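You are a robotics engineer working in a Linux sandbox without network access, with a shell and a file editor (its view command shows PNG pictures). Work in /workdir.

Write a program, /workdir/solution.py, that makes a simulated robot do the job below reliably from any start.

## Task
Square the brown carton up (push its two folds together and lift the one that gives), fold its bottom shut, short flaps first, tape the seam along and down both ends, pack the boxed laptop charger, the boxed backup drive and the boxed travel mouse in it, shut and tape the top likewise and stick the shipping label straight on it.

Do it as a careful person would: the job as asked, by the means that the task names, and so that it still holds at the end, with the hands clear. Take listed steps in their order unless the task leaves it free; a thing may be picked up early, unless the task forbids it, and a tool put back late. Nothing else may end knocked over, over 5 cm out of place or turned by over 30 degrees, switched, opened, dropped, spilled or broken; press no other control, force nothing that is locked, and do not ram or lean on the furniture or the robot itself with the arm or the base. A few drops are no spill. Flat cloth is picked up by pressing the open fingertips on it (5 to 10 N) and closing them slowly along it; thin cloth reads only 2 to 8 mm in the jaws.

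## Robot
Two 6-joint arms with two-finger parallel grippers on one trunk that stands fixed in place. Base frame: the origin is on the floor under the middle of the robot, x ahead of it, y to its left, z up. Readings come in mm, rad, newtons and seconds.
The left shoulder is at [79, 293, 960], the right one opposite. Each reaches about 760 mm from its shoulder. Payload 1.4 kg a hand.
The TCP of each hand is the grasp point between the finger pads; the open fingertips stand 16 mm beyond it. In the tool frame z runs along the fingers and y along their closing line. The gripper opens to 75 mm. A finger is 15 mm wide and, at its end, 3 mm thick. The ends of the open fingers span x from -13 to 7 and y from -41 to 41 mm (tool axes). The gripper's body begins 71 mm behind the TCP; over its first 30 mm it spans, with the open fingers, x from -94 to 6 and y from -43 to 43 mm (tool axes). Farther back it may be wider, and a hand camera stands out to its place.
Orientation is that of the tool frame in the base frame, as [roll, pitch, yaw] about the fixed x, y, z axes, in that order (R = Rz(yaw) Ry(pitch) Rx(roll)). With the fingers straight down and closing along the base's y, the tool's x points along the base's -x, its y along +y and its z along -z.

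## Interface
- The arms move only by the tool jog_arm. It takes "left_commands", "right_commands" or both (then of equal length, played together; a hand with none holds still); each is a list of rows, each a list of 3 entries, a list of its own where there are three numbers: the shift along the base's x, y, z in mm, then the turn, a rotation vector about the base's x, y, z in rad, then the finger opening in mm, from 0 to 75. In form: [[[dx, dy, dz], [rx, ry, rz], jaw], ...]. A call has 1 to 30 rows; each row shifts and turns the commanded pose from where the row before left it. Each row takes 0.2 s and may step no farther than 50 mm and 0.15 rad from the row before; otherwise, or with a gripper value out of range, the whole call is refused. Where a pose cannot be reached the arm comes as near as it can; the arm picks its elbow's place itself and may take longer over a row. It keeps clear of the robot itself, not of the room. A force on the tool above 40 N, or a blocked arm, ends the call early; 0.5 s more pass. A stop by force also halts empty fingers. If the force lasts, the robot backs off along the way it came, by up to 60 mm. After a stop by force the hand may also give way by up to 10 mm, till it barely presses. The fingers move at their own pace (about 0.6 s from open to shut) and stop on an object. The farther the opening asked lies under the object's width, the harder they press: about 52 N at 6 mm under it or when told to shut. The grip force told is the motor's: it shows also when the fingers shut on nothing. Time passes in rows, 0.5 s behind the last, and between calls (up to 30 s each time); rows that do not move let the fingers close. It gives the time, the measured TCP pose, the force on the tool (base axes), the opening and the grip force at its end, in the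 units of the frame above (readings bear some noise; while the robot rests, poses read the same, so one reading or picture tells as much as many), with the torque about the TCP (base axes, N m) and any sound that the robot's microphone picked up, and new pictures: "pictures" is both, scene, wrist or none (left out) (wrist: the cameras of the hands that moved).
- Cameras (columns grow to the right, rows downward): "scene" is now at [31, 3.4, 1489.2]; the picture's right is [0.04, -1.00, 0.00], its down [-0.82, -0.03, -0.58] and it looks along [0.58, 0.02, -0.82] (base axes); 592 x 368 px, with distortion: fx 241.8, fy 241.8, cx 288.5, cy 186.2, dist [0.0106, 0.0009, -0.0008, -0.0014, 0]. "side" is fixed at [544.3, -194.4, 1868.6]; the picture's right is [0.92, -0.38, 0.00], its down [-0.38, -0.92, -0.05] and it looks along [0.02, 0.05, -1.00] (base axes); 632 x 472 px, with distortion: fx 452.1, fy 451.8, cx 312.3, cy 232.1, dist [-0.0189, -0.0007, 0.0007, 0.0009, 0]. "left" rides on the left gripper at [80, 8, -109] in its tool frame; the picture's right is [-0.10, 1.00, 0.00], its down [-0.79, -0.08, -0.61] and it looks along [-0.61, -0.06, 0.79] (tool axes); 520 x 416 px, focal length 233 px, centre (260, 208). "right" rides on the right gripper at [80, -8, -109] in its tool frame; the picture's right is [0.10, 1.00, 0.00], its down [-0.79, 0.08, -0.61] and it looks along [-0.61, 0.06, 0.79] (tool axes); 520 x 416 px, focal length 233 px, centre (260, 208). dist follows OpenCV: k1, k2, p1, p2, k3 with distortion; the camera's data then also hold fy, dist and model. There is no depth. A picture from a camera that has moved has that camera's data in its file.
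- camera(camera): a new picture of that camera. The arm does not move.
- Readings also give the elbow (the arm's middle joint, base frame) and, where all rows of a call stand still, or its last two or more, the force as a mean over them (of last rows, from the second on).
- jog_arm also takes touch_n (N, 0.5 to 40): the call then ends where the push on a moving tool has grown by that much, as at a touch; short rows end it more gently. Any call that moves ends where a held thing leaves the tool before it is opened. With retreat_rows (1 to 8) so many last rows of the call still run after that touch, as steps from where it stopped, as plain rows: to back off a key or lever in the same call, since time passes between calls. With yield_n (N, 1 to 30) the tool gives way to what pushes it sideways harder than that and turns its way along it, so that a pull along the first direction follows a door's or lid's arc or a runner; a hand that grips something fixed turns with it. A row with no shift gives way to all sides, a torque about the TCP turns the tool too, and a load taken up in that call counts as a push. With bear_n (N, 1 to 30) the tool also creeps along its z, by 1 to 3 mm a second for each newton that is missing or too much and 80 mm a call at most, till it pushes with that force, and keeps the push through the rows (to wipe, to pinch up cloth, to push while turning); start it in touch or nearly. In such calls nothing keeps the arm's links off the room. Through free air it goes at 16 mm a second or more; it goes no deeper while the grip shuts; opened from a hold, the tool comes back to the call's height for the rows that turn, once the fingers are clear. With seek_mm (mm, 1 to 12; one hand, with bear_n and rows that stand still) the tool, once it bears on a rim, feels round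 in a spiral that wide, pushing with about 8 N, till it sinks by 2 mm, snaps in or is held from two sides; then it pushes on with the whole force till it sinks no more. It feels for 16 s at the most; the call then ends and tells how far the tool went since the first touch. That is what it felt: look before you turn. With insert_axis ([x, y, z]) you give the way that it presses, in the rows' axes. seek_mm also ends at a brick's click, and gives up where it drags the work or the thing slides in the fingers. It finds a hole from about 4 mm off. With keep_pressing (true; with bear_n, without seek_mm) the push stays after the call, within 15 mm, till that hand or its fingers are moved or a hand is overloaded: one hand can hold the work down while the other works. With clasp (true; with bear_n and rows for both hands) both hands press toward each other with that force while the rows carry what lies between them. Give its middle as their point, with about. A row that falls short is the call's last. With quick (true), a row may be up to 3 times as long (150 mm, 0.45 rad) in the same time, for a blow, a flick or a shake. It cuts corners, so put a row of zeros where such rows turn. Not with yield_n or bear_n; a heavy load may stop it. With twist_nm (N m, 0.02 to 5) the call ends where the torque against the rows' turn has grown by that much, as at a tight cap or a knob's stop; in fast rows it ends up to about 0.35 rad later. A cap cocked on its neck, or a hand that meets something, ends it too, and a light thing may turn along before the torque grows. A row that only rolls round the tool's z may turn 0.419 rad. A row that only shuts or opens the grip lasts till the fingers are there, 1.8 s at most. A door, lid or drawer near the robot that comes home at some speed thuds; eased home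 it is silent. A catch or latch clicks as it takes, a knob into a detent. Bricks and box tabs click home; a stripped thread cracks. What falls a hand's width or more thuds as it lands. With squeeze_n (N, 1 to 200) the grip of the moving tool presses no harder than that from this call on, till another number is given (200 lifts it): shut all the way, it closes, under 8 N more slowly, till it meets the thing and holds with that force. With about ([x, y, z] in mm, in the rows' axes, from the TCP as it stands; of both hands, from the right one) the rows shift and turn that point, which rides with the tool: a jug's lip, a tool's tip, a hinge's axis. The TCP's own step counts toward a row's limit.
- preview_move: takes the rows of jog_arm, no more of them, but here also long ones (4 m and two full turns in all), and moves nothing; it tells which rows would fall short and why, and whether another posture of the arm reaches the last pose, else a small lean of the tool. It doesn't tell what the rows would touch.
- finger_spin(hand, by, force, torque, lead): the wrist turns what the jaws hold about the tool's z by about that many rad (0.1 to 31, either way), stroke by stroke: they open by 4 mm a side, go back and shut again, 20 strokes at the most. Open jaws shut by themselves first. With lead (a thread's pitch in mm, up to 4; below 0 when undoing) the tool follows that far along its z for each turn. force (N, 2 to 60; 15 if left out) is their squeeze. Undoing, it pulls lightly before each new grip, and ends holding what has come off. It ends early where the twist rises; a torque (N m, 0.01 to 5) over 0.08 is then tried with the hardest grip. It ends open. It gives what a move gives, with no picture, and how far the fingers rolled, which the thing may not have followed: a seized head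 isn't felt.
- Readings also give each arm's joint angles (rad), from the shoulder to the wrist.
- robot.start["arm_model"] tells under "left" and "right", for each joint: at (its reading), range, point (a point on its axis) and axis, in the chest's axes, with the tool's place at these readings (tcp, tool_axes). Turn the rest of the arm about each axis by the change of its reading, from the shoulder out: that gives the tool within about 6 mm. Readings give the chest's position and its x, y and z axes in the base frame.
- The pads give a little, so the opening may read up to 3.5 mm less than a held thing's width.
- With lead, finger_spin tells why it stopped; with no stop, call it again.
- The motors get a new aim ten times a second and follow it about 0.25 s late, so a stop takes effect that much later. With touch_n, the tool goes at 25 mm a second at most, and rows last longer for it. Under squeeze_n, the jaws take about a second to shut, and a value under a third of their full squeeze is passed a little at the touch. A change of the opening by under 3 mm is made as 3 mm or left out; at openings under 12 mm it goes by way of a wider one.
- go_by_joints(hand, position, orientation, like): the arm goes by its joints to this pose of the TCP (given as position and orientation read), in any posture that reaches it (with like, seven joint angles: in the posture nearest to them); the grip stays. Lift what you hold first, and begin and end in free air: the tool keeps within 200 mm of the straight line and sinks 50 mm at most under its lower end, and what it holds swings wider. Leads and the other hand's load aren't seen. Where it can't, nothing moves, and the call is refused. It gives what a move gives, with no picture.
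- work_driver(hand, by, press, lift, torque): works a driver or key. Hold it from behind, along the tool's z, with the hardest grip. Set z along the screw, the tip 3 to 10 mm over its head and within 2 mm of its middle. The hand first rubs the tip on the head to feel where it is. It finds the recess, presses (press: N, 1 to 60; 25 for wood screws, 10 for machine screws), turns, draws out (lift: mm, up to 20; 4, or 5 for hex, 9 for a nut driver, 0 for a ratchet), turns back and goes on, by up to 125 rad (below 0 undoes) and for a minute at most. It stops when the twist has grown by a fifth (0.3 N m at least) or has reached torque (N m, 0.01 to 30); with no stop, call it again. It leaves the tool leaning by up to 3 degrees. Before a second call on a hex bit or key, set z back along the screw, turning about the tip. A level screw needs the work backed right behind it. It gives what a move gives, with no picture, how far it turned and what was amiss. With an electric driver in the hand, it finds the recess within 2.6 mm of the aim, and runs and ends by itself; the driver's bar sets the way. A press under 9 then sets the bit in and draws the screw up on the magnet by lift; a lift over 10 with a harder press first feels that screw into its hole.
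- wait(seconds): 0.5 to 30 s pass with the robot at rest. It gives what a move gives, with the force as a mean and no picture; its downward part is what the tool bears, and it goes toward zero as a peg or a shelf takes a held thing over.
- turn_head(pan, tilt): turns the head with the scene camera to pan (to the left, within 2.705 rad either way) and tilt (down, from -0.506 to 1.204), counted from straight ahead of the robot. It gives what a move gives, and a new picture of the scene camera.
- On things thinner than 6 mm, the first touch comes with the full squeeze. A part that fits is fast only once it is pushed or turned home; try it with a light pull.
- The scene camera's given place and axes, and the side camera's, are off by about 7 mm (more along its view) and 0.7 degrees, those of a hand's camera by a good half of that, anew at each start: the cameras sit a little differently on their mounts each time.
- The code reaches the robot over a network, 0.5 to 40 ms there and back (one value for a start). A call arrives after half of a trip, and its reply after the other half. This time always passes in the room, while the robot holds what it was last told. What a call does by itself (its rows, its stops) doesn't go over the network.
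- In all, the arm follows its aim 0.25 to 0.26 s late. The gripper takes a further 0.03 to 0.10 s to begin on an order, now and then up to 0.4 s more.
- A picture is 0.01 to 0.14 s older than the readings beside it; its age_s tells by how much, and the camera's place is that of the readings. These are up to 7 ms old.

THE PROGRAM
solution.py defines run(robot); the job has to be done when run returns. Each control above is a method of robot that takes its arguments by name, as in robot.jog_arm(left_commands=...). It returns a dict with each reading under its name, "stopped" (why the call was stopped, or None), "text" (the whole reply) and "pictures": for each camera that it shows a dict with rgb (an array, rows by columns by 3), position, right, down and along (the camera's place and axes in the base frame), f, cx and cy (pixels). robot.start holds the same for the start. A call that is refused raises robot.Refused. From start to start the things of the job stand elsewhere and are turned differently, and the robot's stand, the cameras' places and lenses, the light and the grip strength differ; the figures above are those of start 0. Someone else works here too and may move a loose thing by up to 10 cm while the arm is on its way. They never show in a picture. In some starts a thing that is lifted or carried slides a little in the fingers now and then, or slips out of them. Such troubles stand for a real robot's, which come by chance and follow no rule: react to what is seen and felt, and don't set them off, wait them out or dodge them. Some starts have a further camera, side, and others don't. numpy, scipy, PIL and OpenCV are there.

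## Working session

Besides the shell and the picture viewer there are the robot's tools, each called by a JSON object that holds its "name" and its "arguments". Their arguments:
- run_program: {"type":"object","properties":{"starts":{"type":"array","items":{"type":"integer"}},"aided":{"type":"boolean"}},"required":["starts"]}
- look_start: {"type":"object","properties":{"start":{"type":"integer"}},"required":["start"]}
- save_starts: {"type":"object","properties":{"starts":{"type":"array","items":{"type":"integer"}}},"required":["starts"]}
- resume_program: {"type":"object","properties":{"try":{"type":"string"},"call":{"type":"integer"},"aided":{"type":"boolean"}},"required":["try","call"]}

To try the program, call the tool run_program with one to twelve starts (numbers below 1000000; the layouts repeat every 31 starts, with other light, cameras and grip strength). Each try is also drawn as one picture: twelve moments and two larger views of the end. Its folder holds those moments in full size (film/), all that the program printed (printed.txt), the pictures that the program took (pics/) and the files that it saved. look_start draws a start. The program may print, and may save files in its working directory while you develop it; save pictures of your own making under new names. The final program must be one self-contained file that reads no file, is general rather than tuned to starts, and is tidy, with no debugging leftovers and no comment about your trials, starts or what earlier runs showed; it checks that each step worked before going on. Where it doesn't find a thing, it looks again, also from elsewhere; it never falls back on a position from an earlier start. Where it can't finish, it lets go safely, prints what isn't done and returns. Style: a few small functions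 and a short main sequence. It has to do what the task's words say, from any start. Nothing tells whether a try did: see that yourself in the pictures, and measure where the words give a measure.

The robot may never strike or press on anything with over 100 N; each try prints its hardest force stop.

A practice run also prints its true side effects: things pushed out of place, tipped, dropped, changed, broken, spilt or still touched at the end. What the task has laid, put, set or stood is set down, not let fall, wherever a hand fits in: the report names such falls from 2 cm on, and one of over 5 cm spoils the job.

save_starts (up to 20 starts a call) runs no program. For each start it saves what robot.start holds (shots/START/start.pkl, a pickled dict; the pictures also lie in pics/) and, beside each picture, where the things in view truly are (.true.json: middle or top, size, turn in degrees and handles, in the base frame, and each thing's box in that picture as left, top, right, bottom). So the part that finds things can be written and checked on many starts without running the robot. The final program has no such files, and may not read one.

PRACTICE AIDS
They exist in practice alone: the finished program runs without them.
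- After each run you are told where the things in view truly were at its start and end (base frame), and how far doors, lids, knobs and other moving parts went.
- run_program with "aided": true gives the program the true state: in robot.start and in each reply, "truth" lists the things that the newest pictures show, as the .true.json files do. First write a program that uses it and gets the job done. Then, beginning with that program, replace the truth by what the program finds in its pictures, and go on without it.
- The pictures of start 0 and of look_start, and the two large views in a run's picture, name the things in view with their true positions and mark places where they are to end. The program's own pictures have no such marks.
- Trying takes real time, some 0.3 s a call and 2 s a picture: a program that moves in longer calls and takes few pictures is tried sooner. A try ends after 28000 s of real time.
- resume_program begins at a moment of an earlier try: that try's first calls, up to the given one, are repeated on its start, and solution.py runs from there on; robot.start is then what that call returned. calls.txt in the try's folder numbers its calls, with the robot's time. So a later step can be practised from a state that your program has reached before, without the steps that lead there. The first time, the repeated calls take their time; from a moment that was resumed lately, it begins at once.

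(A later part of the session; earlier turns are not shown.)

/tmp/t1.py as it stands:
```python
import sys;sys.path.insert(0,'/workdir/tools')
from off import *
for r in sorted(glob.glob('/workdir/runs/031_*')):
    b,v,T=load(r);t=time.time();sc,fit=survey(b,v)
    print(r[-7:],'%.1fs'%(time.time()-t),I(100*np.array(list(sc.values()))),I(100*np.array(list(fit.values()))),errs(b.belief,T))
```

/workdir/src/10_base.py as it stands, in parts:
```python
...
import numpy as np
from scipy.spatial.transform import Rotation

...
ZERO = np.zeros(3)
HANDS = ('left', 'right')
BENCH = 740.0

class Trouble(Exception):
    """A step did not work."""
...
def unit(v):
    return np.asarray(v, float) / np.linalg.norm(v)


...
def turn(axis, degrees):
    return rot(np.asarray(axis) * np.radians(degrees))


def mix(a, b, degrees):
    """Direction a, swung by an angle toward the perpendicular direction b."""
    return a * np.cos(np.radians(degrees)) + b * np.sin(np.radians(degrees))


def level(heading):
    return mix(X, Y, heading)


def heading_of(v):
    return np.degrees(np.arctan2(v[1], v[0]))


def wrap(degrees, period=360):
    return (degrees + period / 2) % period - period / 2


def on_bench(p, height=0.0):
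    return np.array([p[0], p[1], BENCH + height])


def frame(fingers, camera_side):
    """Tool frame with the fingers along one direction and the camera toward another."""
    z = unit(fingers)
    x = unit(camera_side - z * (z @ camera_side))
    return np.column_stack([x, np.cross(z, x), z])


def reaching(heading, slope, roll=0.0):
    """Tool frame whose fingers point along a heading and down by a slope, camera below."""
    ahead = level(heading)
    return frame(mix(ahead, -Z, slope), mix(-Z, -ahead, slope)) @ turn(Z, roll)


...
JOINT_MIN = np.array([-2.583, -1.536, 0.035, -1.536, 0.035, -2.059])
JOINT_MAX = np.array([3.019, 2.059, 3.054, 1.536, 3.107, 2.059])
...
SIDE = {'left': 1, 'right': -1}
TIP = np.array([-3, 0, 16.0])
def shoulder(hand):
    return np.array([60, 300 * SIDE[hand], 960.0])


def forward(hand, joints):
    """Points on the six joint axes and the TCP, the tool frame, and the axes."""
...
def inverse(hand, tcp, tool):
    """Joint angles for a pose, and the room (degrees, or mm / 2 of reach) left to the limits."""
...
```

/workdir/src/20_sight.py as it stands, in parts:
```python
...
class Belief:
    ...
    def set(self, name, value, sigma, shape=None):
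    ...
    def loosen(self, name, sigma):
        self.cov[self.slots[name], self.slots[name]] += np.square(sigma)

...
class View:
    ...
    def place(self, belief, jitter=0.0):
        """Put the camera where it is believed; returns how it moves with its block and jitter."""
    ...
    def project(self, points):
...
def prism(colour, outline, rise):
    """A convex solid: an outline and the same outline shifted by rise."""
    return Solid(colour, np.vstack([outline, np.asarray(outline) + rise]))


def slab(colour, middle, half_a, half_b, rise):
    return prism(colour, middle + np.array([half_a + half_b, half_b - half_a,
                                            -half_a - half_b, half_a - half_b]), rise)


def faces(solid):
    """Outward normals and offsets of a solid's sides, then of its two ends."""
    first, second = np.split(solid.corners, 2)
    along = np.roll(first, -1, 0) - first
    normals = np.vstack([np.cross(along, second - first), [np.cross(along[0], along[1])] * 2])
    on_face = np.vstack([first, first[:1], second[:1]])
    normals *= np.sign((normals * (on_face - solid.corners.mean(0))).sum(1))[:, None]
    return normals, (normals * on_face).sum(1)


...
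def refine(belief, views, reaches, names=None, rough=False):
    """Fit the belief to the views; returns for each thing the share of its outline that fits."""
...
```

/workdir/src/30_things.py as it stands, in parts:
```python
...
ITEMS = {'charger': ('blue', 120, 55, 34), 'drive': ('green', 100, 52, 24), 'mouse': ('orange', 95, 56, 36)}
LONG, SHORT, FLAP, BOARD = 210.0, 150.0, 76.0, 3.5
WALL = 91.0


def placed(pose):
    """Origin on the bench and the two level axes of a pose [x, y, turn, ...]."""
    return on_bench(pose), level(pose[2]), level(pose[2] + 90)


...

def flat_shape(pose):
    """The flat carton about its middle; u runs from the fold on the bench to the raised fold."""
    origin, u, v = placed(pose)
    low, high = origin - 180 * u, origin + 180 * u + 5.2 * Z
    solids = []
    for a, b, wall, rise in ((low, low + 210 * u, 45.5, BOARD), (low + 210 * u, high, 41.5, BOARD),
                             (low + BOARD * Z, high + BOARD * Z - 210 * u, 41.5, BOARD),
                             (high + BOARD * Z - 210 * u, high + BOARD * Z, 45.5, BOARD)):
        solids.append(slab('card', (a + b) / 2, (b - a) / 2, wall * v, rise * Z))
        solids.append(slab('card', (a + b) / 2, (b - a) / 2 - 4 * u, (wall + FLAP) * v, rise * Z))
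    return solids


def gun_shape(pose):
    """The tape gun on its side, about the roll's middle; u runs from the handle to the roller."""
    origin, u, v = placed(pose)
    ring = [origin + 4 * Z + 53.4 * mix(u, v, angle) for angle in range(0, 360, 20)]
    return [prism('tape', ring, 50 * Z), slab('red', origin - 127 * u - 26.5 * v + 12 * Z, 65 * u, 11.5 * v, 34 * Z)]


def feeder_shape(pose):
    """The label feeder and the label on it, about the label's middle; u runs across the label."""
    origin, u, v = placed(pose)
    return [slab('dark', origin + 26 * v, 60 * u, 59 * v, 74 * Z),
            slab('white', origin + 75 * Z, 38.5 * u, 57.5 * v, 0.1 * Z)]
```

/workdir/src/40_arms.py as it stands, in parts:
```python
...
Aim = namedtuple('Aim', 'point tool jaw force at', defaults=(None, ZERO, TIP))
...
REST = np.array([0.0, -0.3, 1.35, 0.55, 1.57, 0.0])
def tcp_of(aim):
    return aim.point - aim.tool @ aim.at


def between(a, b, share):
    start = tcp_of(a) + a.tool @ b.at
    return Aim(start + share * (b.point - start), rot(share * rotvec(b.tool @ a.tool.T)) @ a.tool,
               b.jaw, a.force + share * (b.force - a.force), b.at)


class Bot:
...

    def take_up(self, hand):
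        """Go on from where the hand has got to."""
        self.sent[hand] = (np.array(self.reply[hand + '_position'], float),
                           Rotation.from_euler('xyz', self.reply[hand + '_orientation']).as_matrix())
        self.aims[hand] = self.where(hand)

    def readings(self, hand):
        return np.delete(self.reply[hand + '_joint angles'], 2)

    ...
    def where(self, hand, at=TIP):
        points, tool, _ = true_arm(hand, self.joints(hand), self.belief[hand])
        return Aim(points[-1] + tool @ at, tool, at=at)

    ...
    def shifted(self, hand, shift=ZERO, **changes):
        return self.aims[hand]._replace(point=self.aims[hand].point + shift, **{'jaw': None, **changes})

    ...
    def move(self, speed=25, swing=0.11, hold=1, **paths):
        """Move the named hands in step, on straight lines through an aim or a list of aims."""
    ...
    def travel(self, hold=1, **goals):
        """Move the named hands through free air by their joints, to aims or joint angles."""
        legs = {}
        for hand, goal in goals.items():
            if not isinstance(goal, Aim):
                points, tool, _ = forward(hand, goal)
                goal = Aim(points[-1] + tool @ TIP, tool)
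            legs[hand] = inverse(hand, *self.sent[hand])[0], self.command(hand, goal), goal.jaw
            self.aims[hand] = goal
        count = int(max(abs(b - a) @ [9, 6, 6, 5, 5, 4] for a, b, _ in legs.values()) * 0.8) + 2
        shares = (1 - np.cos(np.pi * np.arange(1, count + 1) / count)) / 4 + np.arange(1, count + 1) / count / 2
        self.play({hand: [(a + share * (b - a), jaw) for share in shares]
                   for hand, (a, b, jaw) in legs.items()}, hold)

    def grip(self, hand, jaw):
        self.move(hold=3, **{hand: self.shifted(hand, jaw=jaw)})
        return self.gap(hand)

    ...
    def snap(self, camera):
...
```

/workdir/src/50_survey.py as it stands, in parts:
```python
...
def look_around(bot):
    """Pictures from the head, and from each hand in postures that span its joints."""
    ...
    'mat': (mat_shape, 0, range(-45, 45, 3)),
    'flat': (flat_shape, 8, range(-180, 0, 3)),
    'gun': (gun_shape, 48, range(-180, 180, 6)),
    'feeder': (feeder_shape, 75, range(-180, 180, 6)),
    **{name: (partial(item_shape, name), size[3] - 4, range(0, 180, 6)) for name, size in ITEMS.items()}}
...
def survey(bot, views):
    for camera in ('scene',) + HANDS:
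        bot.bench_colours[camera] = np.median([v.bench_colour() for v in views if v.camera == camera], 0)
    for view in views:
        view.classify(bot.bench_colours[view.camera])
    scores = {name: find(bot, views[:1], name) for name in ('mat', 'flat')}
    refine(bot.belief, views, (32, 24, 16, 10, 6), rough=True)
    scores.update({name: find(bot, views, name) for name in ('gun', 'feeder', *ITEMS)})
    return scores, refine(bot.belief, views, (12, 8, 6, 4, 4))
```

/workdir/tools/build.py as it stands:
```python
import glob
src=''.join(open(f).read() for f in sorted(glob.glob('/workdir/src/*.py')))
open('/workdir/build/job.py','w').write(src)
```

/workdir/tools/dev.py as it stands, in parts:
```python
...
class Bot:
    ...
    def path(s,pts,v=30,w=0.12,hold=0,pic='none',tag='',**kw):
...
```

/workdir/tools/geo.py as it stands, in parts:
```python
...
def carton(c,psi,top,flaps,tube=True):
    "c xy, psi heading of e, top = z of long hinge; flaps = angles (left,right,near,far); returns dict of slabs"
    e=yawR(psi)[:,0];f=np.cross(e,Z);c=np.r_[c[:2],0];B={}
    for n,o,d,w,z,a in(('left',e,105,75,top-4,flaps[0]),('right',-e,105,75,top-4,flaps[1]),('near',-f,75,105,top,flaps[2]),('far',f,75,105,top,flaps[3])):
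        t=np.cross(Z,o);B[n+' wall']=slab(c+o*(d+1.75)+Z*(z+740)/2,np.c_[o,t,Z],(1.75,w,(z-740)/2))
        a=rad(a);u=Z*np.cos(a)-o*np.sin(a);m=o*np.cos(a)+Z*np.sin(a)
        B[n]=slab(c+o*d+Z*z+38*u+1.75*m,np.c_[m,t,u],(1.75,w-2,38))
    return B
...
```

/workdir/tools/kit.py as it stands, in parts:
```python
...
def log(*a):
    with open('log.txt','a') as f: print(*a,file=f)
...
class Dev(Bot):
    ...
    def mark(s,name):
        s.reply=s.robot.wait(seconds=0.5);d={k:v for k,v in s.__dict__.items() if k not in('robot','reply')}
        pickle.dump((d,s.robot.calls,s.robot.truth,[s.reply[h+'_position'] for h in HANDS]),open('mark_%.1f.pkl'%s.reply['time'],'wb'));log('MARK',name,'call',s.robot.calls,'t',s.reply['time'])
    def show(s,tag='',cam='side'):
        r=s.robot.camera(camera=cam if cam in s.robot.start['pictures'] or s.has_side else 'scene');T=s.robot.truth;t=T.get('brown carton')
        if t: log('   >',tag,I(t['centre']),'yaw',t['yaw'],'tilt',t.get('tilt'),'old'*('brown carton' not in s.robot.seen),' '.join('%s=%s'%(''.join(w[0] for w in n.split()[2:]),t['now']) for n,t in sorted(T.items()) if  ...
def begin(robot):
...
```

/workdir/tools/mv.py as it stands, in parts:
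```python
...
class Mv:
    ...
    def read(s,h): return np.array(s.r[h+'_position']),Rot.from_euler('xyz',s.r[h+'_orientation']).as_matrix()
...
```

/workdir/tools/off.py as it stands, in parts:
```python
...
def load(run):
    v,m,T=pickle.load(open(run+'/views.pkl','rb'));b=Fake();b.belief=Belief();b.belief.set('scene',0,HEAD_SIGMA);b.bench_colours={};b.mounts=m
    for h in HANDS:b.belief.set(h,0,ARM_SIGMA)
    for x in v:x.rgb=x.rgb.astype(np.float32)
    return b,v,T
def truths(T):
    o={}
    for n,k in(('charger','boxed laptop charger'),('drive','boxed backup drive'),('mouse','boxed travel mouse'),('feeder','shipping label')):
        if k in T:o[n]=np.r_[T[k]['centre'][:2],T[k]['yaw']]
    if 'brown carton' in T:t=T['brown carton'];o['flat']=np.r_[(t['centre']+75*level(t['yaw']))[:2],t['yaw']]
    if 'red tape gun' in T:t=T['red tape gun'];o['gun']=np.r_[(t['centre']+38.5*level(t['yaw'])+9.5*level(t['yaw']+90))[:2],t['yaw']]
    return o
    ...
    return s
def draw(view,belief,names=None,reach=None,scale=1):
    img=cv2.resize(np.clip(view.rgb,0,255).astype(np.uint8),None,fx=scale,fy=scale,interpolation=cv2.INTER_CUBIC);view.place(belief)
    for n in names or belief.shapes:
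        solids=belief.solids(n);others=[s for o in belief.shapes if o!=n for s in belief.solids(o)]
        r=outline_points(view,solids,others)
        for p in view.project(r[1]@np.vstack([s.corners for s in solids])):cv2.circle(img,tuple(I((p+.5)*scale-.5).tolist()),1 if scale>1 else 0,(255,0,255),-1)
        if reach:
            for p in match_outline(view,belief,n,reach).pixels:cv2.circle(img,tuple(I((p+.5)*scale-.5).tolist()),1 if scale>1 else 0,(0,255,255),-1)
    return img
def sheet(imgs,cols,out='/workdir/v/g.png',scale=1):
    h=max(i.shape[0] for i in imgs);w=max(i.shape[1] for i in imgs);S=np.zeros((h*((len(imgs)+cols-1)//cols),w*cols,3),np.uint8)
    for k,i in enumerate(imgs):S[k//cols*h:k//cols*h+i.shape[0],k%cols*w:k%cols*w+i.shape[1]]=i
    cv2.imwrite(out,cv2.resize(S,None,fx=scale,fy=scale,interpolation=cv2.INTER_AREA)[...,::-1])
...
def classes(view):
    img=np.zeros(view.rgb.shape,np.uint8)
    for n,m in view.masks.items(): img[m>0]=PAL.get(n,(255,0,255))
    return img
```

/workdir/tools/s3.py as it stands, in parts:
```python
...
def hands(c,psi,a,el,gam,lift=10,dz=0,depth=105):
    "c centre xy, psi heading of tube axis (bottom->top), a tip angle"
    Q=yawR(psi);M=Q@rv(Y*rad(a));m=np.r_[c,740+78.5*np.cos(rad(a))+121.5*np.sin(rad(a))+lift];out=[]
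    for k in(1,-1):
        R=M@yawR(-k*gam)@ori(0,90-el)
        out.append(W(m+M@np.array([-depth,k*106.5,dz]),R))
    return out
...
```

View /workdir/v/g.png

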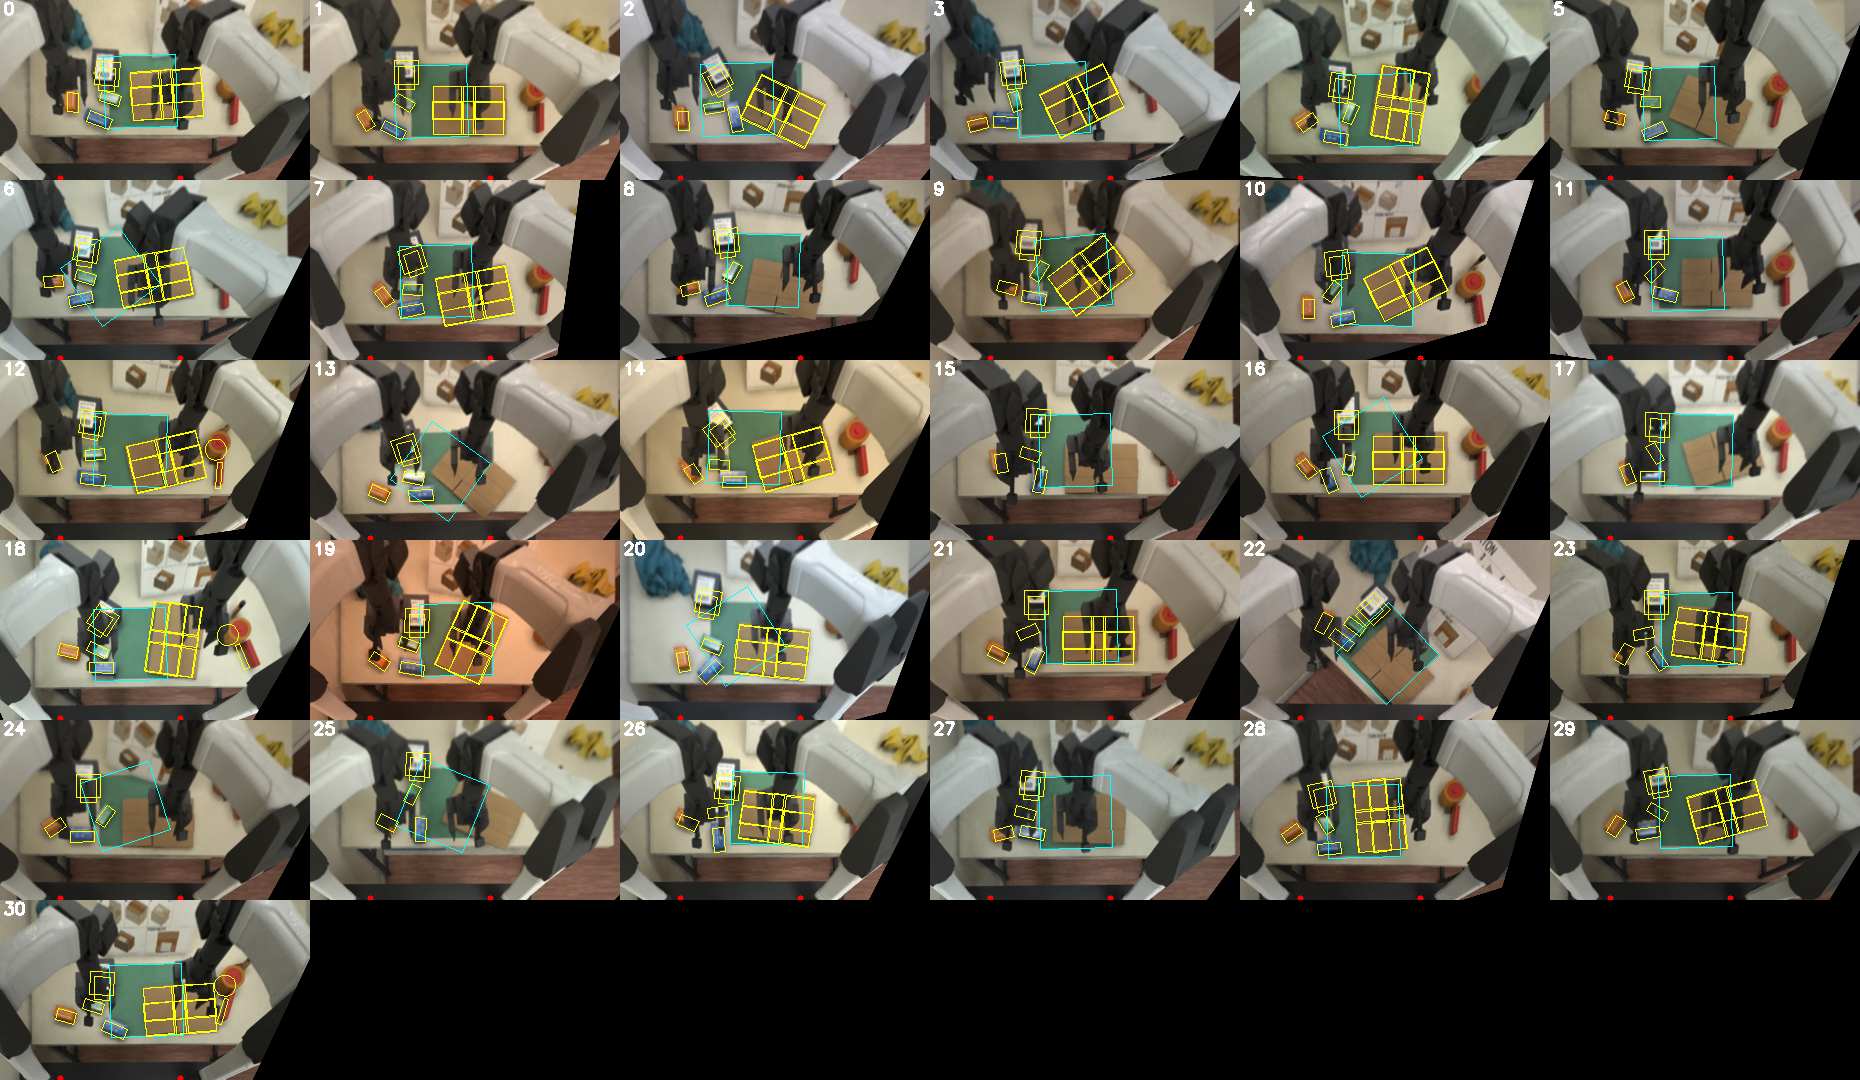

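```bash
cd /workdir; cat tools/exp_sq.py tools/exp_tip.py tools/geo.py | cut -c1-260; grep -n "ROLLER\|GRIP" tools/mv.py | head -5; cat tools/s1.py | head -12 | cut -c1-240
```

```text
import sys; sys.path.insert(0,'/workdir/tools')
from mv import *
def gunpose(b):
    g=b.truth['red tape gun'];G=yawR(g['yaw']);return np.array(g['centre'])+G@[38.5,9.5,0],G
def park(b):
    b.go(W([330,150,950],D),W([330,-480,920],ori(0,10)),hold=1,pic='both')
    O,G=gunpose(b);H=O+G@GRIP;R=G@ori(0,10)
    b.go(right=W(H-R@[0,0,70],R,55));b.go(right=W(H,R),v=15,hold=1);b.by('right',0,0,hold=3)
    b.load['right']=(4.5,R.T@G@[90,20,0])
    G2=yawR(35);H2=np.array([350,-640,769.]);R2=G2@ori(0,10)
    b.go(right=[W(H+35*Z,R),W(H2+35*Z,R2)],v=20);b.go(right=W(H2,R2),v=10);b.load['right']=(0,np.zeros(3));b.by('right',0,hold=2);b.by('right',0,55,hold=3)
    b.by('right',70*Z,pic='wrist');log(b.truth['red tape gun'])
def square(b):
    t=b.truth['brown carton'];u=yawR(t['yaw'])[:,0];C=np.array(t['centre'])*[1,1,0]+740*Z;a=np.cross(Z,u)
    A=C-107*u;P=C+107*u+2*Z
    RL=frame(dirn(t['yaw'],57),-a)
    def V(th,f,out=0):
        th=rad(th);d=u*np.cos(th)+Z*np.sin(th);n=u*np.sin(th)-Z*np.cos(th)
        el=max(50,np.degrees(np.arccos(22*np.sin(th)/34))*(th>np.pi/2));R=frame(dirn(t['yaw']+180,el),-a)
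        at=np.array([-3,17*np.sign(-R[2,1]),16]);k=min(22,2+np.degrees(th)/2)
        return T(P+(153-k)*d+2*n+out*u,R,34,f,at)
    s=V(1.5,0*Z,15)
    b.go(T(A-10*u+60*Z,RL,0),W(s.p+60*Z,s.R,34))
    b.go(T(A-6*u,RL,0,-6*Z),W(s.p,s.R,None,-1*Z,s.at),v=12,hold=1);b.show()
    b.go(T(A-2*u,RL,0,-8*Z+5*u),V(1.5,-5*u-Z),v=5,hold=1);b.show()
    for th in(10,20,30,45,60,75,90):
        f=-8*u if th<30 else -5*u-(8*Z if th==90 else 0)
        b.go(right=V(th,f),v=10);b.show(th)
    b.go(left=T(A-110*u+90*Z,RL));b.show()
    b.go(left=W([330,150,950],D))
    for th in(105,120,130,140):
        b.go(right=V(th,-12*Z-2*u),v=10);b.show(th)
    b.go(right=[V(th,-6*Z) for th in(125,110,95)],v=15);b.show()
    b.go(right=b.up('right',60*u+40*Z),v=15);b.show()
    b.go(right=W([330,-400,950],D),hold=2);b.show()
def run(robot):
    b=Mv(robot);park(b);square(b)
import sys; sys.path.insert(0,'/workdir/tools')
from mv import *
def tipup(b):
    b.show();t=b.truth['brown carton back wall'];e=-yawR(b.truth['brown carton']['yaw'])[:,0];f=np.cross(e,Z);H=np.array(t['centre'])-45.5*f
    def hand(H,f,el,jaw=None,d=0):
        z=f*np.cos(rad(el))-Z*np.sin(rad(el));return W(H-42*z+d,frame(z,-np.cross(Z,f)),jaw)
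    b.go(W([330,150,960],ori(-20,20)),hand(H,f,45,75,-40*f+70*Z))
    b.go(right=[hand(H,f,32,75,-75*f-12*Z),hand(H,f,32,75,-12*Z),hand(H,f,32)],v=15,hold=1);b.show()
    b.by('right',0,0,hold=3);b.show()
    c=np.array([460,-190,740.]);f2=yawR(20)[:,0];P=c-78*f2
    b.go(right=hand(H+50*Z+10*f,f,55),v=12);b.show()
    def arc(a,up=0): return P+(229+up)*(Z*np.cos(rad(a))+f2*np.sin(rad(a)))
    b.go(right=hand(arc(8,15),f2,72),v=12,hold=2);b.show()
    for a in(12,22,32,40): b.go(right=hand(arc(a,-1),f2,72),v=8);b.show(a)
    b.by('right',0,40,hold=2);b.show()
    b.go(right=b.up('right',70*Z-45*f2),v=15);b.show();b.go(right=W([330,-400,1000],ori(0,20)))
    b.show();b.cam('scene')
def run(robot):
    b=Mv(robot);b.off={'left':rad([1.15,-.8,1.06,-2.58,1.63,3.36]),'right':rad([-.27,.64,-.06,-2.22,-1.39,-.12])}
    tipup(b)
if __name__=='__main__':
    tr=[dict(name='brown carton',centre=[450,-163,742],yaw=-90),dict(name='brown carton back wall',centre=[449,-182,894])]
    dry(tipup,tr)
from mv import *
def hand_spheres(jaw):
    S=[]
    for t in np.linspace(.15,1,6):
        for x in np.linspace(-13-81*t+4,3,2+int(4*t)):
            for k in(1,-1): S.append([x,k*(jaw/2+2+3*t),16-87*t,3+2*t])
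    for x in(-84,-64,-44,-24,-4):
        for y in(-33,0,33):
            for z in(-81,-93): S.append([x,y,z,10])
    S+=[[-44,0,z,34] for z in(-115,-140,-166)]+[[x,0,-118+(x>40)*5,7] for x in(0,15,30,45,60)]+[[83,0,-109,21]]
    return np.array(S,float)
HS={j:hand_spheres(j) for j in(0,20,40,55,75)}
def spheres(h,w,arm=True):
    S=HS[min(HS,key=lambda j:abs(j-(w.jaw or 0)))];P=np.c_[S[:,:3]@w.R.T+w.p,S[:,3]]
    if arm:
        q,_=ik(h,w.p,w.R);J,_,_=fk(h,q)
        P=np.vstack([P]+[np.r_[J[2]+(J[3]-J[2])*t,36] for t in np.linspace(0,1,7)]+[np.r_[J[3]+(J[4]-J[3])*t,42] for t in(.5,1)])
    return P
def slab(c,R,half): return np.array(c,float),R,np.array(half,float)
def carton(c,psi,top,flaps,tube=True):
    "c xy, psi heading of e, top = z of long hinge; flaps = angles (left,right,near,far); returns dict of slabs"
    e=yawR(psi)[:,0];f=np.cross(e,Z);c=np.r_[c[:2],0];B={}
    for n,o,d,w,z,a in(('left',e,105,75,top-4,flaps[0]),('right',-e,105,75,top-4,flaps[1]),('near',-f,75,105,top,flaps[2]),('far',f,75,105,top,flaps[3])):
        t=np.cross(Z,o);B[n+' wall']=slab(c+o*(d+1.75)+Z*(z+740)/2,np.c_[o,t,Z],(1.75,w,(z-740)/2))
        a=rad(a);u=Z*np.cos(a)-o*np.sin(a);m=o*np.cos(a)+Z*np.sin(a)
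        B[n]=slab(c+o*d+Z*z+38*u+1.75*m,np.c_[m,t,u],(1.75,w-2,38))
    return B
def dist(P,s):
    c,R,h=s;q=np.abs((P[:,:3]-c)@R)-h;return (np.linalg.norm(np.maximum(q,0),axis=1)+np.minimum(q.max(1),0)-P[:,3]).min()
def clear(h,w,B,skip=()):
    P=spheres(h,w);return min([(dist(P,s)+3)*5 if n in skip else dist(P,s) for n,s in B.items()]+[(P[:,2]-P[:,3]).min()-740+12])
def between(P,Q): return (np.linalg.norm(P[:,None,:3]-Q[None,:,:3],axis=2)-P[:,3,None]-Q[None,:,3]).min()
def mg(h,w):
    a,r=margin(h,w.p,w.R);return min(np.degrees(a),r/2)
def best(h,poses,n=4,heads=range(-120,150,15),els=range(25,91,10),rolls=range(-180,180,30),cap=20):
    "poses(R) -> list of (W, slabs, skip)"
    res=[]
    for hd in heads:
        for el in els:
            for ro in rolls:
                L=poses(ori(hd,90-el,ro));m=min(mg(h,w) for w,_,_ in L)
                if m>4: res.append((round(min(m*1.5,cap*1.5,*[clear(h,w,B,s) for w,B,s in L])),round(m),hd,el,ro))
    return sorted(res)[::-1][:n]
85:ROLLER=np.array([103,-60,0.]);GRIP=np.array([-106,-26.5,0])
import sys; sys.path.insert(0,'/workdir/tools')
from dev import *
Z=np.array([0,0,1.])
def gunR(m,phi):
    f=np.radians(phi);x=-np.cos(f)*Z+np.sin(f)*m;y=-np.sin(f)*Z-np.cos(f)*m
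    return np.column_stack([x,y,np.cross(x,y)])
ROLLER=np.array([103,-60,0.]);GRIP=np.array([-106,-26.5,0])
def tool(p,m,phi,Rg):
    G=gunR(m,phi);return p+G@(GRIP-ROLLER),G@Rg
if __name__=='__main__':
  for h in['right','left']:
   for flip in(0,180):
```

```bash
cd /workdir; python3 - <<'E'
s=open('src/30_things.py').read()
a=s.index('def flat_shape');b=s.index('def gun_shape')
s=s[:a]+'''def creases(pose):
    """The four creases of the lying carton [x, y, turn, opening]: the low fold first, the high third."""
    origin, u, _ = placed(pose)
    low, up = origin - LONG / 2 * u + BOARD * Z, SHORT * mix(u, Z, pose[3])
    return [low, low + LONG * u, low + LONG * u + up, low + up]


def tube_shape(pose):
    """The carton lying on a long wall; its bottom flaps point toward -v."""
    v, corners, solids = placed(pose)[2], creases(pose), []
    for k, (a, b) in enumerate(zip(corners, corners[1:] + corners[:1])):
        along, half = unit(b - a), WALL / 2 - 4 * (k % 2)
        skin = BOARD * np.cross(v, along)
        solids.append(slab('card', (a + b) / 2, (b - a) / 2, half * v, skin))
        solids.append(slab('card', (a + b) / 2, (b - a) / 2 - 3 * along, (half + FLAP) * v, skin))
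    return solids


def flat_shape(pose):
    return tube_shape([*pose[:3], 2])


def hinges(rim, pose):
    """Middle, half length and inward direction of the upper hinges of the standing carton.

    The pose is [x, y, turn, skew, then the four flaps' angles]; turn is the heading of its
    left end, and the hinges come in the order left, right, near, far.
    """
    middle, along, across = on_bench(pose, rim), level(pose[2]), level(pose[2] - 90 + pose[3])
    ends = [(middle + side * LONG / 2 * along - 4 * Z, SHORT / 2 * across, side * np.cross(across, Z))
            for side in (1, -1)]
    return ends + [(middle - side * SHORT / 2 * across, LONG / 2 * along, side * np.cross(along, Z))
                   for side in (1, -1)]


def box_shape(rim, pose):
    solids = []
    for (middle, half, inward), angle in zip(hinges(rim, pose), pose[4:]):
        drop, flap = (middle[2] - BENCH) / 2 * Z, FLAP / 2 * mix(Z, inward, angle)
        solids.append(slab('card', middle - drop, half, drop, -BOARD * inward))
        solids.append(slab('card', middle + flap, half - 3 * unit(half), flap, BOARD * mix(-inward, Z, angle)))
    return solids


'''+s[b:]
s=s.replace("WALL = 91.0","WALL = 91.0\nUPSIDE_DOWN, UPRIGHT = WALL + FLAP, WALL + BOARD")
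open('src/30_things.py','w').write(s)
s=open('src/20_sight.py').read()
s=s.replace("    normals *= np.sign((normals * (on_face - solid.corners.mean(0))).sum(1))[:, None]\n","    normals *= (np.sign((normals * (on_face - solid.corners.mean(0))).sum(1))\n                / np.linalg.norm(normals, axis=1))[:, None]\n")
open('src/20_sight.py','w').write(s)
E
cat > src/45_plan.py <<'E'


# ---------------------------------------------------------------- keeping clear

HAND_BALLS = np.array(
    [[x, side * (2 + 3 * t), 16 - 87 * t, 3 + 2 * t, side] for t in np.linspace(0.15, 1, 6)
     for x in np.linspace(-9 - 81 * t, 3, 2 + int(4 * t)) for side in (1, -1)]
    + [[x, y, z, 10, 0] for x in range(-84, 0, 20) for y in (-33, 0, 33) for z in (-81, -93)]
    + [[-44, 0, z, 34, 0] for z in (-115, -140, -166)]
    + [[x, 0, -116, 7, 0] for x in range(0, 61, 15)] + [[83, 0, -109, 21, 0]], float)


def balls(hand, aim, jaw):
    """Centres and radii of balls that fill the hand and the forearm, and the room to the limits."""
    joints, room = inverse(hand, tcp_of(aim), aim.tool)
    points = forward(hand, joints)[0]
    local = HAND_BALLS[:, :3] + HAND_BALLS[:, 4:] * jaw / 2 * Y
    centres = np.vstack([tcp_of(aim) + local @ aim.tool.T, np.linspace(points[2], points[3], 7),
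                         np.linspace(points[3], points[4], 2)])
    return centres, np.r_[HAND_BALLS[:, 3], [36] * 7, 42, 42], room


def obstacles(bot, ignore=()):
    return [faces(solid) for name in bot.belief.shapes if name not in ('mat', *ignore)
            for solid in bot.belief.solids(name)]


def ease(bot, hand, aim, jaw, walls, other=None):
    """How freely the hand stands there: the least of its clearance (mm) and its joints' room."""
    centres, radii, room = balls(hand, aim, jaw)
    gaps = np.min([centres[:, 2] - BENCH, ROOM_LEFT - centres[:, 1]]
                  + [(centres @ normals.T - offsets).max(1) for normals, offsets in walls], 0) - radii
    if other is not None:
        gaps = np.minimum(gaps, (cdist(centres, other[0]) - other[1]).min(1) - radii - 10)
    from_tip = np.linalg.norm(centres - tcp_of(aim) - aim.tool @ TIP, axis=1)
    return min(2 * room, ((gaps + 2) / np.clip(from_tip / 100, 0.15, 1)).min())


def other_hand(hand):
    return HANDS[hand == 'left']


def choose(bot, hand, plans, walls, other=None, enough=25):
    """The plan (a list of aims) whose tightest aim is the easiest; earlier plans win ties."""
    best, best_ease = None, -np.inf
    for plan in plans:
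        least, jaw = min(enough, *(2 * inverse(hand, tcp_of(aim), aim.tool)[1] for aim in plan)), bot.jaws[hand]
        for aim in plan:
            jaw = jaw if aim.jaw is None else aim.jaw
            if least > best_ease:
                least = min(least, ease(bot, hand, aim, jaw, walls, other))
        if least > best_ease:
            best, best_ease = plan, least
    bot.note('ease', hand, round(best_ease))
    if best_ease < 0:
        raise Trouble(f'the {hand} hand finds no room')
    return best


def go(bot, hand, goal, ignore=()):
    """Travel through free air to an aim or to joint angles, by the clearest of a few ways."""
    end = inverse(hand, tcp_of(goal), goal.tool)[0] if isinstance(goal, Aim) else goal
    start, walls, mate = bot.readings(hand), obstacles(bot, ignore), other_hand(hand)
    other = balls(mate, bot.where(mate), bot.jaws[mate])
    raised = [np.r_[q[0], REST[1:3], q[3:]] for q in (start, end)]
    ways = [[], [(start + end) / 2 + [0, -0.3, -0.1, 0.2, 0, 0]], [(start + end) / 4 + REST / 2], [REST], raised]

    def way_ease(way):
        stops = [start, *way, end]
        return min(20, *(ease(bot, hand, aim_of(hand, np.clip(q, JOINT_MIN + 0.2, JOINT_MAX - 0.2)), 75, walls, other)
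                         for a, b in zip(stops, stops[1:]) for q in np.linspace(a, b, 9)[1:-1]))
    for joints in max(ways, key=way_ease):
        bot.travel(hold=0, **{hand: joints})
    bot.travel(**{hand: goal})


def pointing_at(hand, target, distance):
    """Aims from which the hand's camera has the target in the free half of its picture."""
    straight = heading_of(target - shoulder(hand))
    for slope in (55, 45, 65, 35):
        for heading in straight - SIDE[hand] * np.array([25, 10, 40, -5]):
            tool = reaching(heading, slope)
            yield [Aim(target - tool @ [10, 0, distance], tool, 75)]
E
python3 - <<'E'
s=open('/workdir/src/10_base.py').read()
s=s.replace("from scipy.spatial.transform","from scipy.spatial.distance import cdist\nfrom scipy.spatial.transform").replace("BENCH = 740.0","BENCH, ROOM_LEFT = 740.0, 480.0")
open('/workdir/src/10_base.py','w').write(s)
s=open('/workdir/src/40_arms.py').read()
s=s.replace('''def between(a, b, share):''','''def aim_of(hand, joints):
    points, tool, _ = forward(hand, joints)
    return Aim(points[-1] + tool @ TIP, tool)


def between(a, b, share):''')
s=s.replace('''            if not isinstance(goal, Aim):
                points, tool, _ = forward(hand, goal)
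                goal = Aim(points[-1] + tool @ TIP, tool)
''','''            goal = goal if isinstance(goal, Aim) else aim_of(hand, goal)
''')
s=s.replace('''    def take_up(''','''    def note(self, *words):
        pass

    def take_up(''')
open('/workdir/src/40_arms.py','w').write(s)
s=open('/workdir/src/50_survey.py').read()
s=s.replace("'flat': (flat_shape, 8, range(-180, 0, 3))","'carton': (flat_shape, 8, range(-150, 30, 3))").replace("('mat', 'flat')","('mat', 'carton')").replace("'feeder': (feeder_shape, 75, range(-180, 180, 6))","'feeder': (feeder_shape, 75, range(-174, 0, 6))")
s+='''

def watch(bot, name, target, slack, distance=260):
    """Look at a thing that may have moved by about slack, from the head and both hands."""
    bot.belief.loosen(name, slack)
    for hand in HANDS:
        go(bot, hand, REST)
    views = [bot.snap('scene')]
    for hand in HANDS:
        mate = other_hand(hand)
        go(bot, hand, choose(bot, hand, pointing_at(hand, target, distance), obstacles(bot),
                             balls(mate, bot.where(mate), 75))[0])
    bot.move(hold=1, **{hand: bot.shifted(hand) for hand in HANDS})
    views += [bot.snap(hand) for hand in HANDS]
    refine(bot.belief, views, (40, 28, 20, 14), [name], rough=True)
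    return views, refine(bot.belief, views, (10, 6, 4, 4), ['mat', name])[name]


def glance(bot, hand, name, slack):
    """Correct the belief by a picture from the hand as it hovers over a thing."""
    bot.belief.loosen(name, slack)
    return refine(bot.belief, [bot.snap(hand)], (16, 10, 6, 4))[name]
'''
open('/workdir/src/50_survey.py','w').write(s)
E
cat > src/60_gun.py <<'E'


# ---------------------------------------------------------------- handling the tape gun

HANDLE, ROLLER, GUN_MIDDLE = np.array([[-106, -26.5, 0], [103, -60, 0], [-16, -6.5, 0]])
GUN_WEIGHT = 4.5
CARRY_GRASP, WORK_GRASP = reaching(0, 80), reaching(0, 70, 180)


def gun_aim(pose, grasp, lift=0.0, jaw=None):
    """The hand round the handle of a gun that lies at pose."""
    axes = turn(Z, pose[2])
    return Aim(on_bench(pose, 29 + lift) + axes @ HANDLE, axes @ grasp, jaw, at=ZERO)


def take_gun(bot, grasp):
    go(bot, 'right', gun_aim(bot.belief['gun'], grasp, 85, 60))
    bot.note('gun fit', glance(bot, 'right', 'gun', [3, 3, 2]))
    pose = bot.belief['gun']
    bot.move(15, right=[gun_aim(pose, grasp, 40), gun_aim(pose, grasp)])
    if not 17 < bot.grip('right', 0) < 27:
        raise Trouble('the tape gun is not in the hand')
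    bot.belief.drop('gun')
    bot.loads['right'] = GUN_WEIGHT, grasp.T @ (GUN_MIDDLE - HANDLE)
    bot.move(15, right=gun_aim(pose, grasp, 45))


def lay_gun(bot, grasp, pose):
    bot.move(20, right=gun_aim(pose, grasp, 45))
    bot.move(8, right=gun_aim(pose, grasp, 1))
    bot.loads['right'] = 0.0, ZERO
    bot.move(hold=2, right=gun_aim(pose, grasp))
    bot.grip('right', 60)
    bot.belief.set('gun', pose, [4, 4, 3], gun_shape)
    bot.move(20, right=gun_aim(pose, grasp, 85))
E
cat > src/62_square.py <<'E'


# ---------------------------------------------------------------- squaring the carton up

def anchor_low_fold(bot, pose):
    """The left fingertips stand on the bench, as a stop for the low fold."""
    u, v = placed(pose)[1:]
    stop = Aim(on_bench(creases(pose)[0] - 7 * u), frame(mix(u, -Z, 55), -v), 0, at=TIP + 3 * Y)
    stop = stop._replace(at=TIP - 3 * Y * np.sign(stop.tool[2, 1]))
    go(bot, 'left', stop._replace(point=stop.point + 70 * Z))
    return stop


def crack(bot, pose, push):
    """Push the folds together with the fingers' edges, and lift the high one till the carton gives."""
    _, u, v = placed(pose)
    low, _, high, _ = creases(pose)
    tool = frame(mix(-u, -Z, 58), -v)
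    edge = TIP + 8.5 * Y * np.sign(tool[2, 1])
    go(bot, 'right', Aim(high + 15 * u + 70 * Z, tool, 11, at=edge))
    bot.move(15, right=Aim(high + 15 * u + 6 * Z, tool, at=edge))
    bot.move(5, right=Aim(high + 14 * u - 2 * Z, tool, None, -2 * Z, edge))
    bot.move(5, right=Aim(high - 10 * u - 2 * Z, tool, None, -2 * Z - 2 * u, edge))
    for force in (6, push):
        start = bot.where('right', edge).point
        bot.move(right=Aim(start, tool, None, -force * u - 3 * Z, edge))
    for lift in (15, 30, 45, 60):
        bot.move(8, right=Aim(start + lift * Z - lift / 8 * u, tool, None, -push * unit(u + lift / 360 * Z), edge))
        span = np.linalg.norm(bot.where('right', edge).point - start + 360 * u)
        bot.note('span', round(span))
        if span < 349:
            return True
    return False
E
cat >> tools/kit.py <<'E'
def note(s,*a): log('   #',*a)
Dev.note=note
def truths(T):
    o={}
    for n,k in(('charger','boxed laptop charger'),('drive','boxed backup drive'),('mouse','boxed travel mouse'),('feeder','shipping label'),('carton','brown carton')):
        if k in T:o[n]=np.r_[T[k]['centre'][:2],T[k]['yaw']]
    if 'red tape gun' in T:t=T['red tape gun'];o['gun']=np.r_[(t['centre']+38.5*level(t['yaw'])+9.5*level(t['yaw']+90))[:2],t['yaw']]
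    return o
def errs(belief,T):
    s=''
    for n,t in truths(T).items():
        if n in belief.slots:
            e=belief[n][:3]-t;e[2]=wrap(e[2],360 if n in('gun','feeder') else 180);s+=' %s %s'%(n[:2],e)
    return s
def pin(b):
    "shift the belief's gauge onto the truth (dev only)"
    T=truths(b.robot.truth);d=np.mean([T[n][:2]-b.belief[n][:2] for n in ITEMS],0);B=b.belief
    for n in B.slots:B.mean[B.slots[n][6:8] if n in HANDS else B.slots[n][:2]]+=d
    log('pinned',d,errs(B,b.robot.truth))
E
python3 - <<'E'
s=open('/workdir/tools/off.py').read()
a=s.index('def truths');b=s.index('def draw')
open('/workdir/tools/off.py','w').write(s[:a]+s[b:])
E
cat > solution.py <<'E'
import sys; sys.path.insert(0,'/workdir/tools')
from kit import *
def run(robot):
    b=begin(robot);log(survey(b,look_around(b)));pin(b);b.mark('surveyed')
    b.home=b.belief['gun'];take_gun(b,CARRY_GRASP);b.show();log(truths(b.robot.truth)['gun'])
    b.park=np.array([425,-590,32.]);lay_gun(b,CARRY_GRASP,b.park);b.show();log(errs(b.belief,b.robot.truth));go(b,'right',REST);b.mark('parked')
    pose=np.r_[b.belief['carton'],2];u=placed(pose)[1]
    stop=anchor_low_fold(b,pose);b.move(15,left=stop._replace(point=stop.point+6*Z));b.move(5,left=stop._replace(force=-3*Z));b.move(left=stop._replace(force=-16*Z+6*u));b.mark('anchored')
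    log(crack(b,pose,15));b.show()
E
python3 tools/build.py; python3 /tmp/t1.py | head -3
```

```text
_start1 8.2s [31 72 18 59 74 61 40] [69 60 13 39 60 46 58]  ch [2.  2.8 0.8] dr [ 3.1  3.  -0. ] mo [1.6 4.  0.9] fe [2.7 4.4 0.5] ca [4.6 2.9 0.1] gu [-9.7 50.  18.5]
start13 7.7s [24 71 27 56 70 64 49] [73 55 48 31 69 42 46]  ch [4.3 2.7 0.4] dr [5.2 2.6 0.1] mo [4.1 3.5 0.5] fe [4.5 3.9 0.6] ca [ 5.9  2.6 -0.1] gu [ 4.9  5.3 -0.5]
start17 8.7s [31 70 27 34 66 55 35] [69 63 50 20 59 51 52]  ch [-3.   3.  -0.2] dr [-2.7  2.9  0.1] mo [-3.3  3.5  0. ] fe [-4.3  2.7  0.1] ca [-3.   3.   0.2] gu [-4.9  4.5  1.2]
```

```bash
cd /workdir; python3 - <<'E'
s=open('src/30_things.py').read()
a=s.index("    ring = [origin + 4");b=s.index("def feeder_shape")
s=s[:a]+'''    ring = np.array([mix(u, v, angle) for angle in range(0, 360, 20)])
    return [prism('tape', origin + 4 * Z + 53.4 * ring, 50 * Z), prism('red', origin + 53 * Z + 38.3 * ring, 2 * Z),
            slab('red', origin - 127 * u - 26.5 * v + 12 * Z, 65 * u, 11.5 * v, 34 * Z)]


'''+s[b:]
open('src/30_things.py','w').write(s)
E
python3 tools/build.py; cat > /tmp/t2.py <<'E'
import sys;sys.path.insert(0,'/workdir/tools')
from off import *
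im=[]
for s in (1,27):
    b,v,T=load('/workdir/runs/031_start%d'%s);sc,fit=survey(b,v);print(sc['gun'],errs(b.belief,T))
    for x in v:
        x.place(b.belief);c=on_bench(b.belief['gun'],29)-40*X;p=x.project(c)
        if (c-x.eye)@x.axes[:,2]>0 and 20<p[0]<500 and 20<p[1]<260 and len(im)<10:
            for g in(draw(x,b.belief,['gun'],4,3),cv2.resize(classes(x),None,fx=3,fy=3,interpolation=0)):im.append(cv2.getRectSubPix(g,(390,330),tuple((p*3).tolist())))
sheet(im,4)
E
python3 /tmp/t2.py
```

```text
0.23227467  ch [2.5 1.4 0.8] dr [ 3.6  1.5 -0.1] mo [2.  2.4 0.9] fe [3.1 2.7 0.5] ca [5.  1.4 0.1] gu [ 4.1  3.  -0.3]
0.19220835  ch [-4.   5.9  0.9] dr [-4.3  6.2  0.5] mo [-5.1  5.5  0.4] fe [-4.4  6.9  0.5] ca [-2.2  5.7 -0. ] gu [-1.4  8.  -1. ]
```

View /workdir/v/g.png

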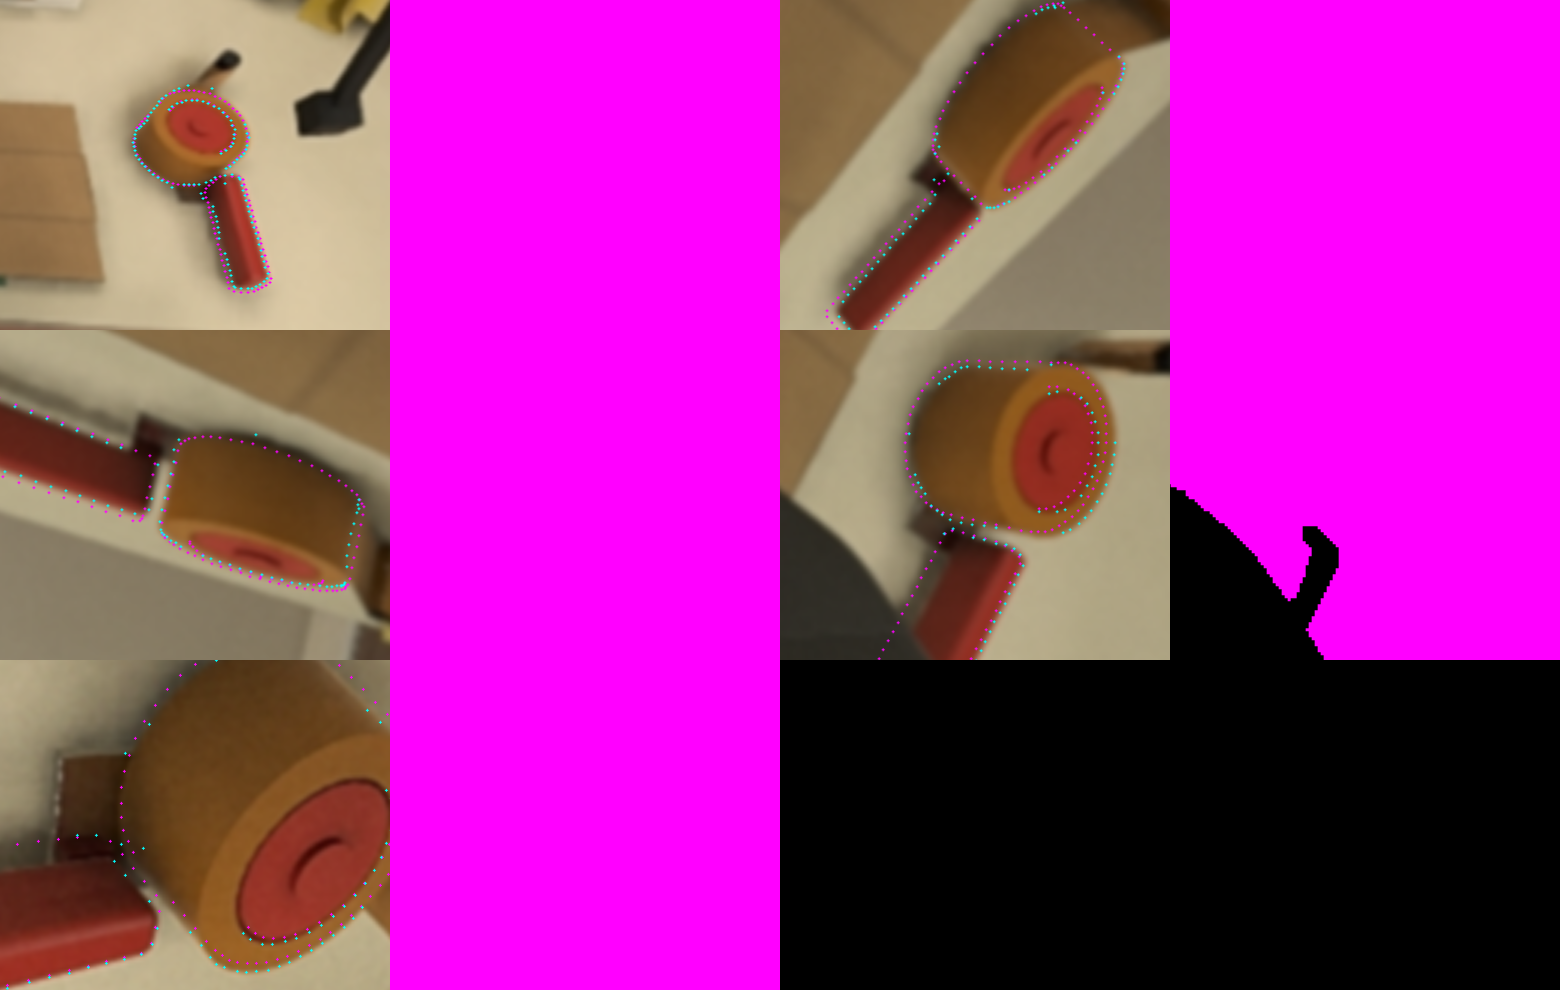

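```bash
cd /workdir; sed -i "s/for n,m in view.masks.items(): img\[m>0\]=PAL.get(n,(255,0,255))/for n in PAL: img[view.masks[n]>0]=PAL[n]/" tools/off.py; sed -i "s/53.4 \* ring/54 * ring/; s/26.5 \* v + 12 \* Z, 65 \* u, 11.5 \* v, 34 \* Z/26.5 * v + 14 * Z, 64 * u, 10.5 * v, 30 * Z/" src/30_things.py; python3 tools/build.py; cat tools/lg
```

```text
#!/bin/bash
cut -c1-${2:-200} $(ls -d /workdir/runs/* | tail -1)/log.txt | tail -${1:-60} | sed -E 's/ +/ /g; s/\[ /[/g; s/\.0([],  ])/\1/g'
```

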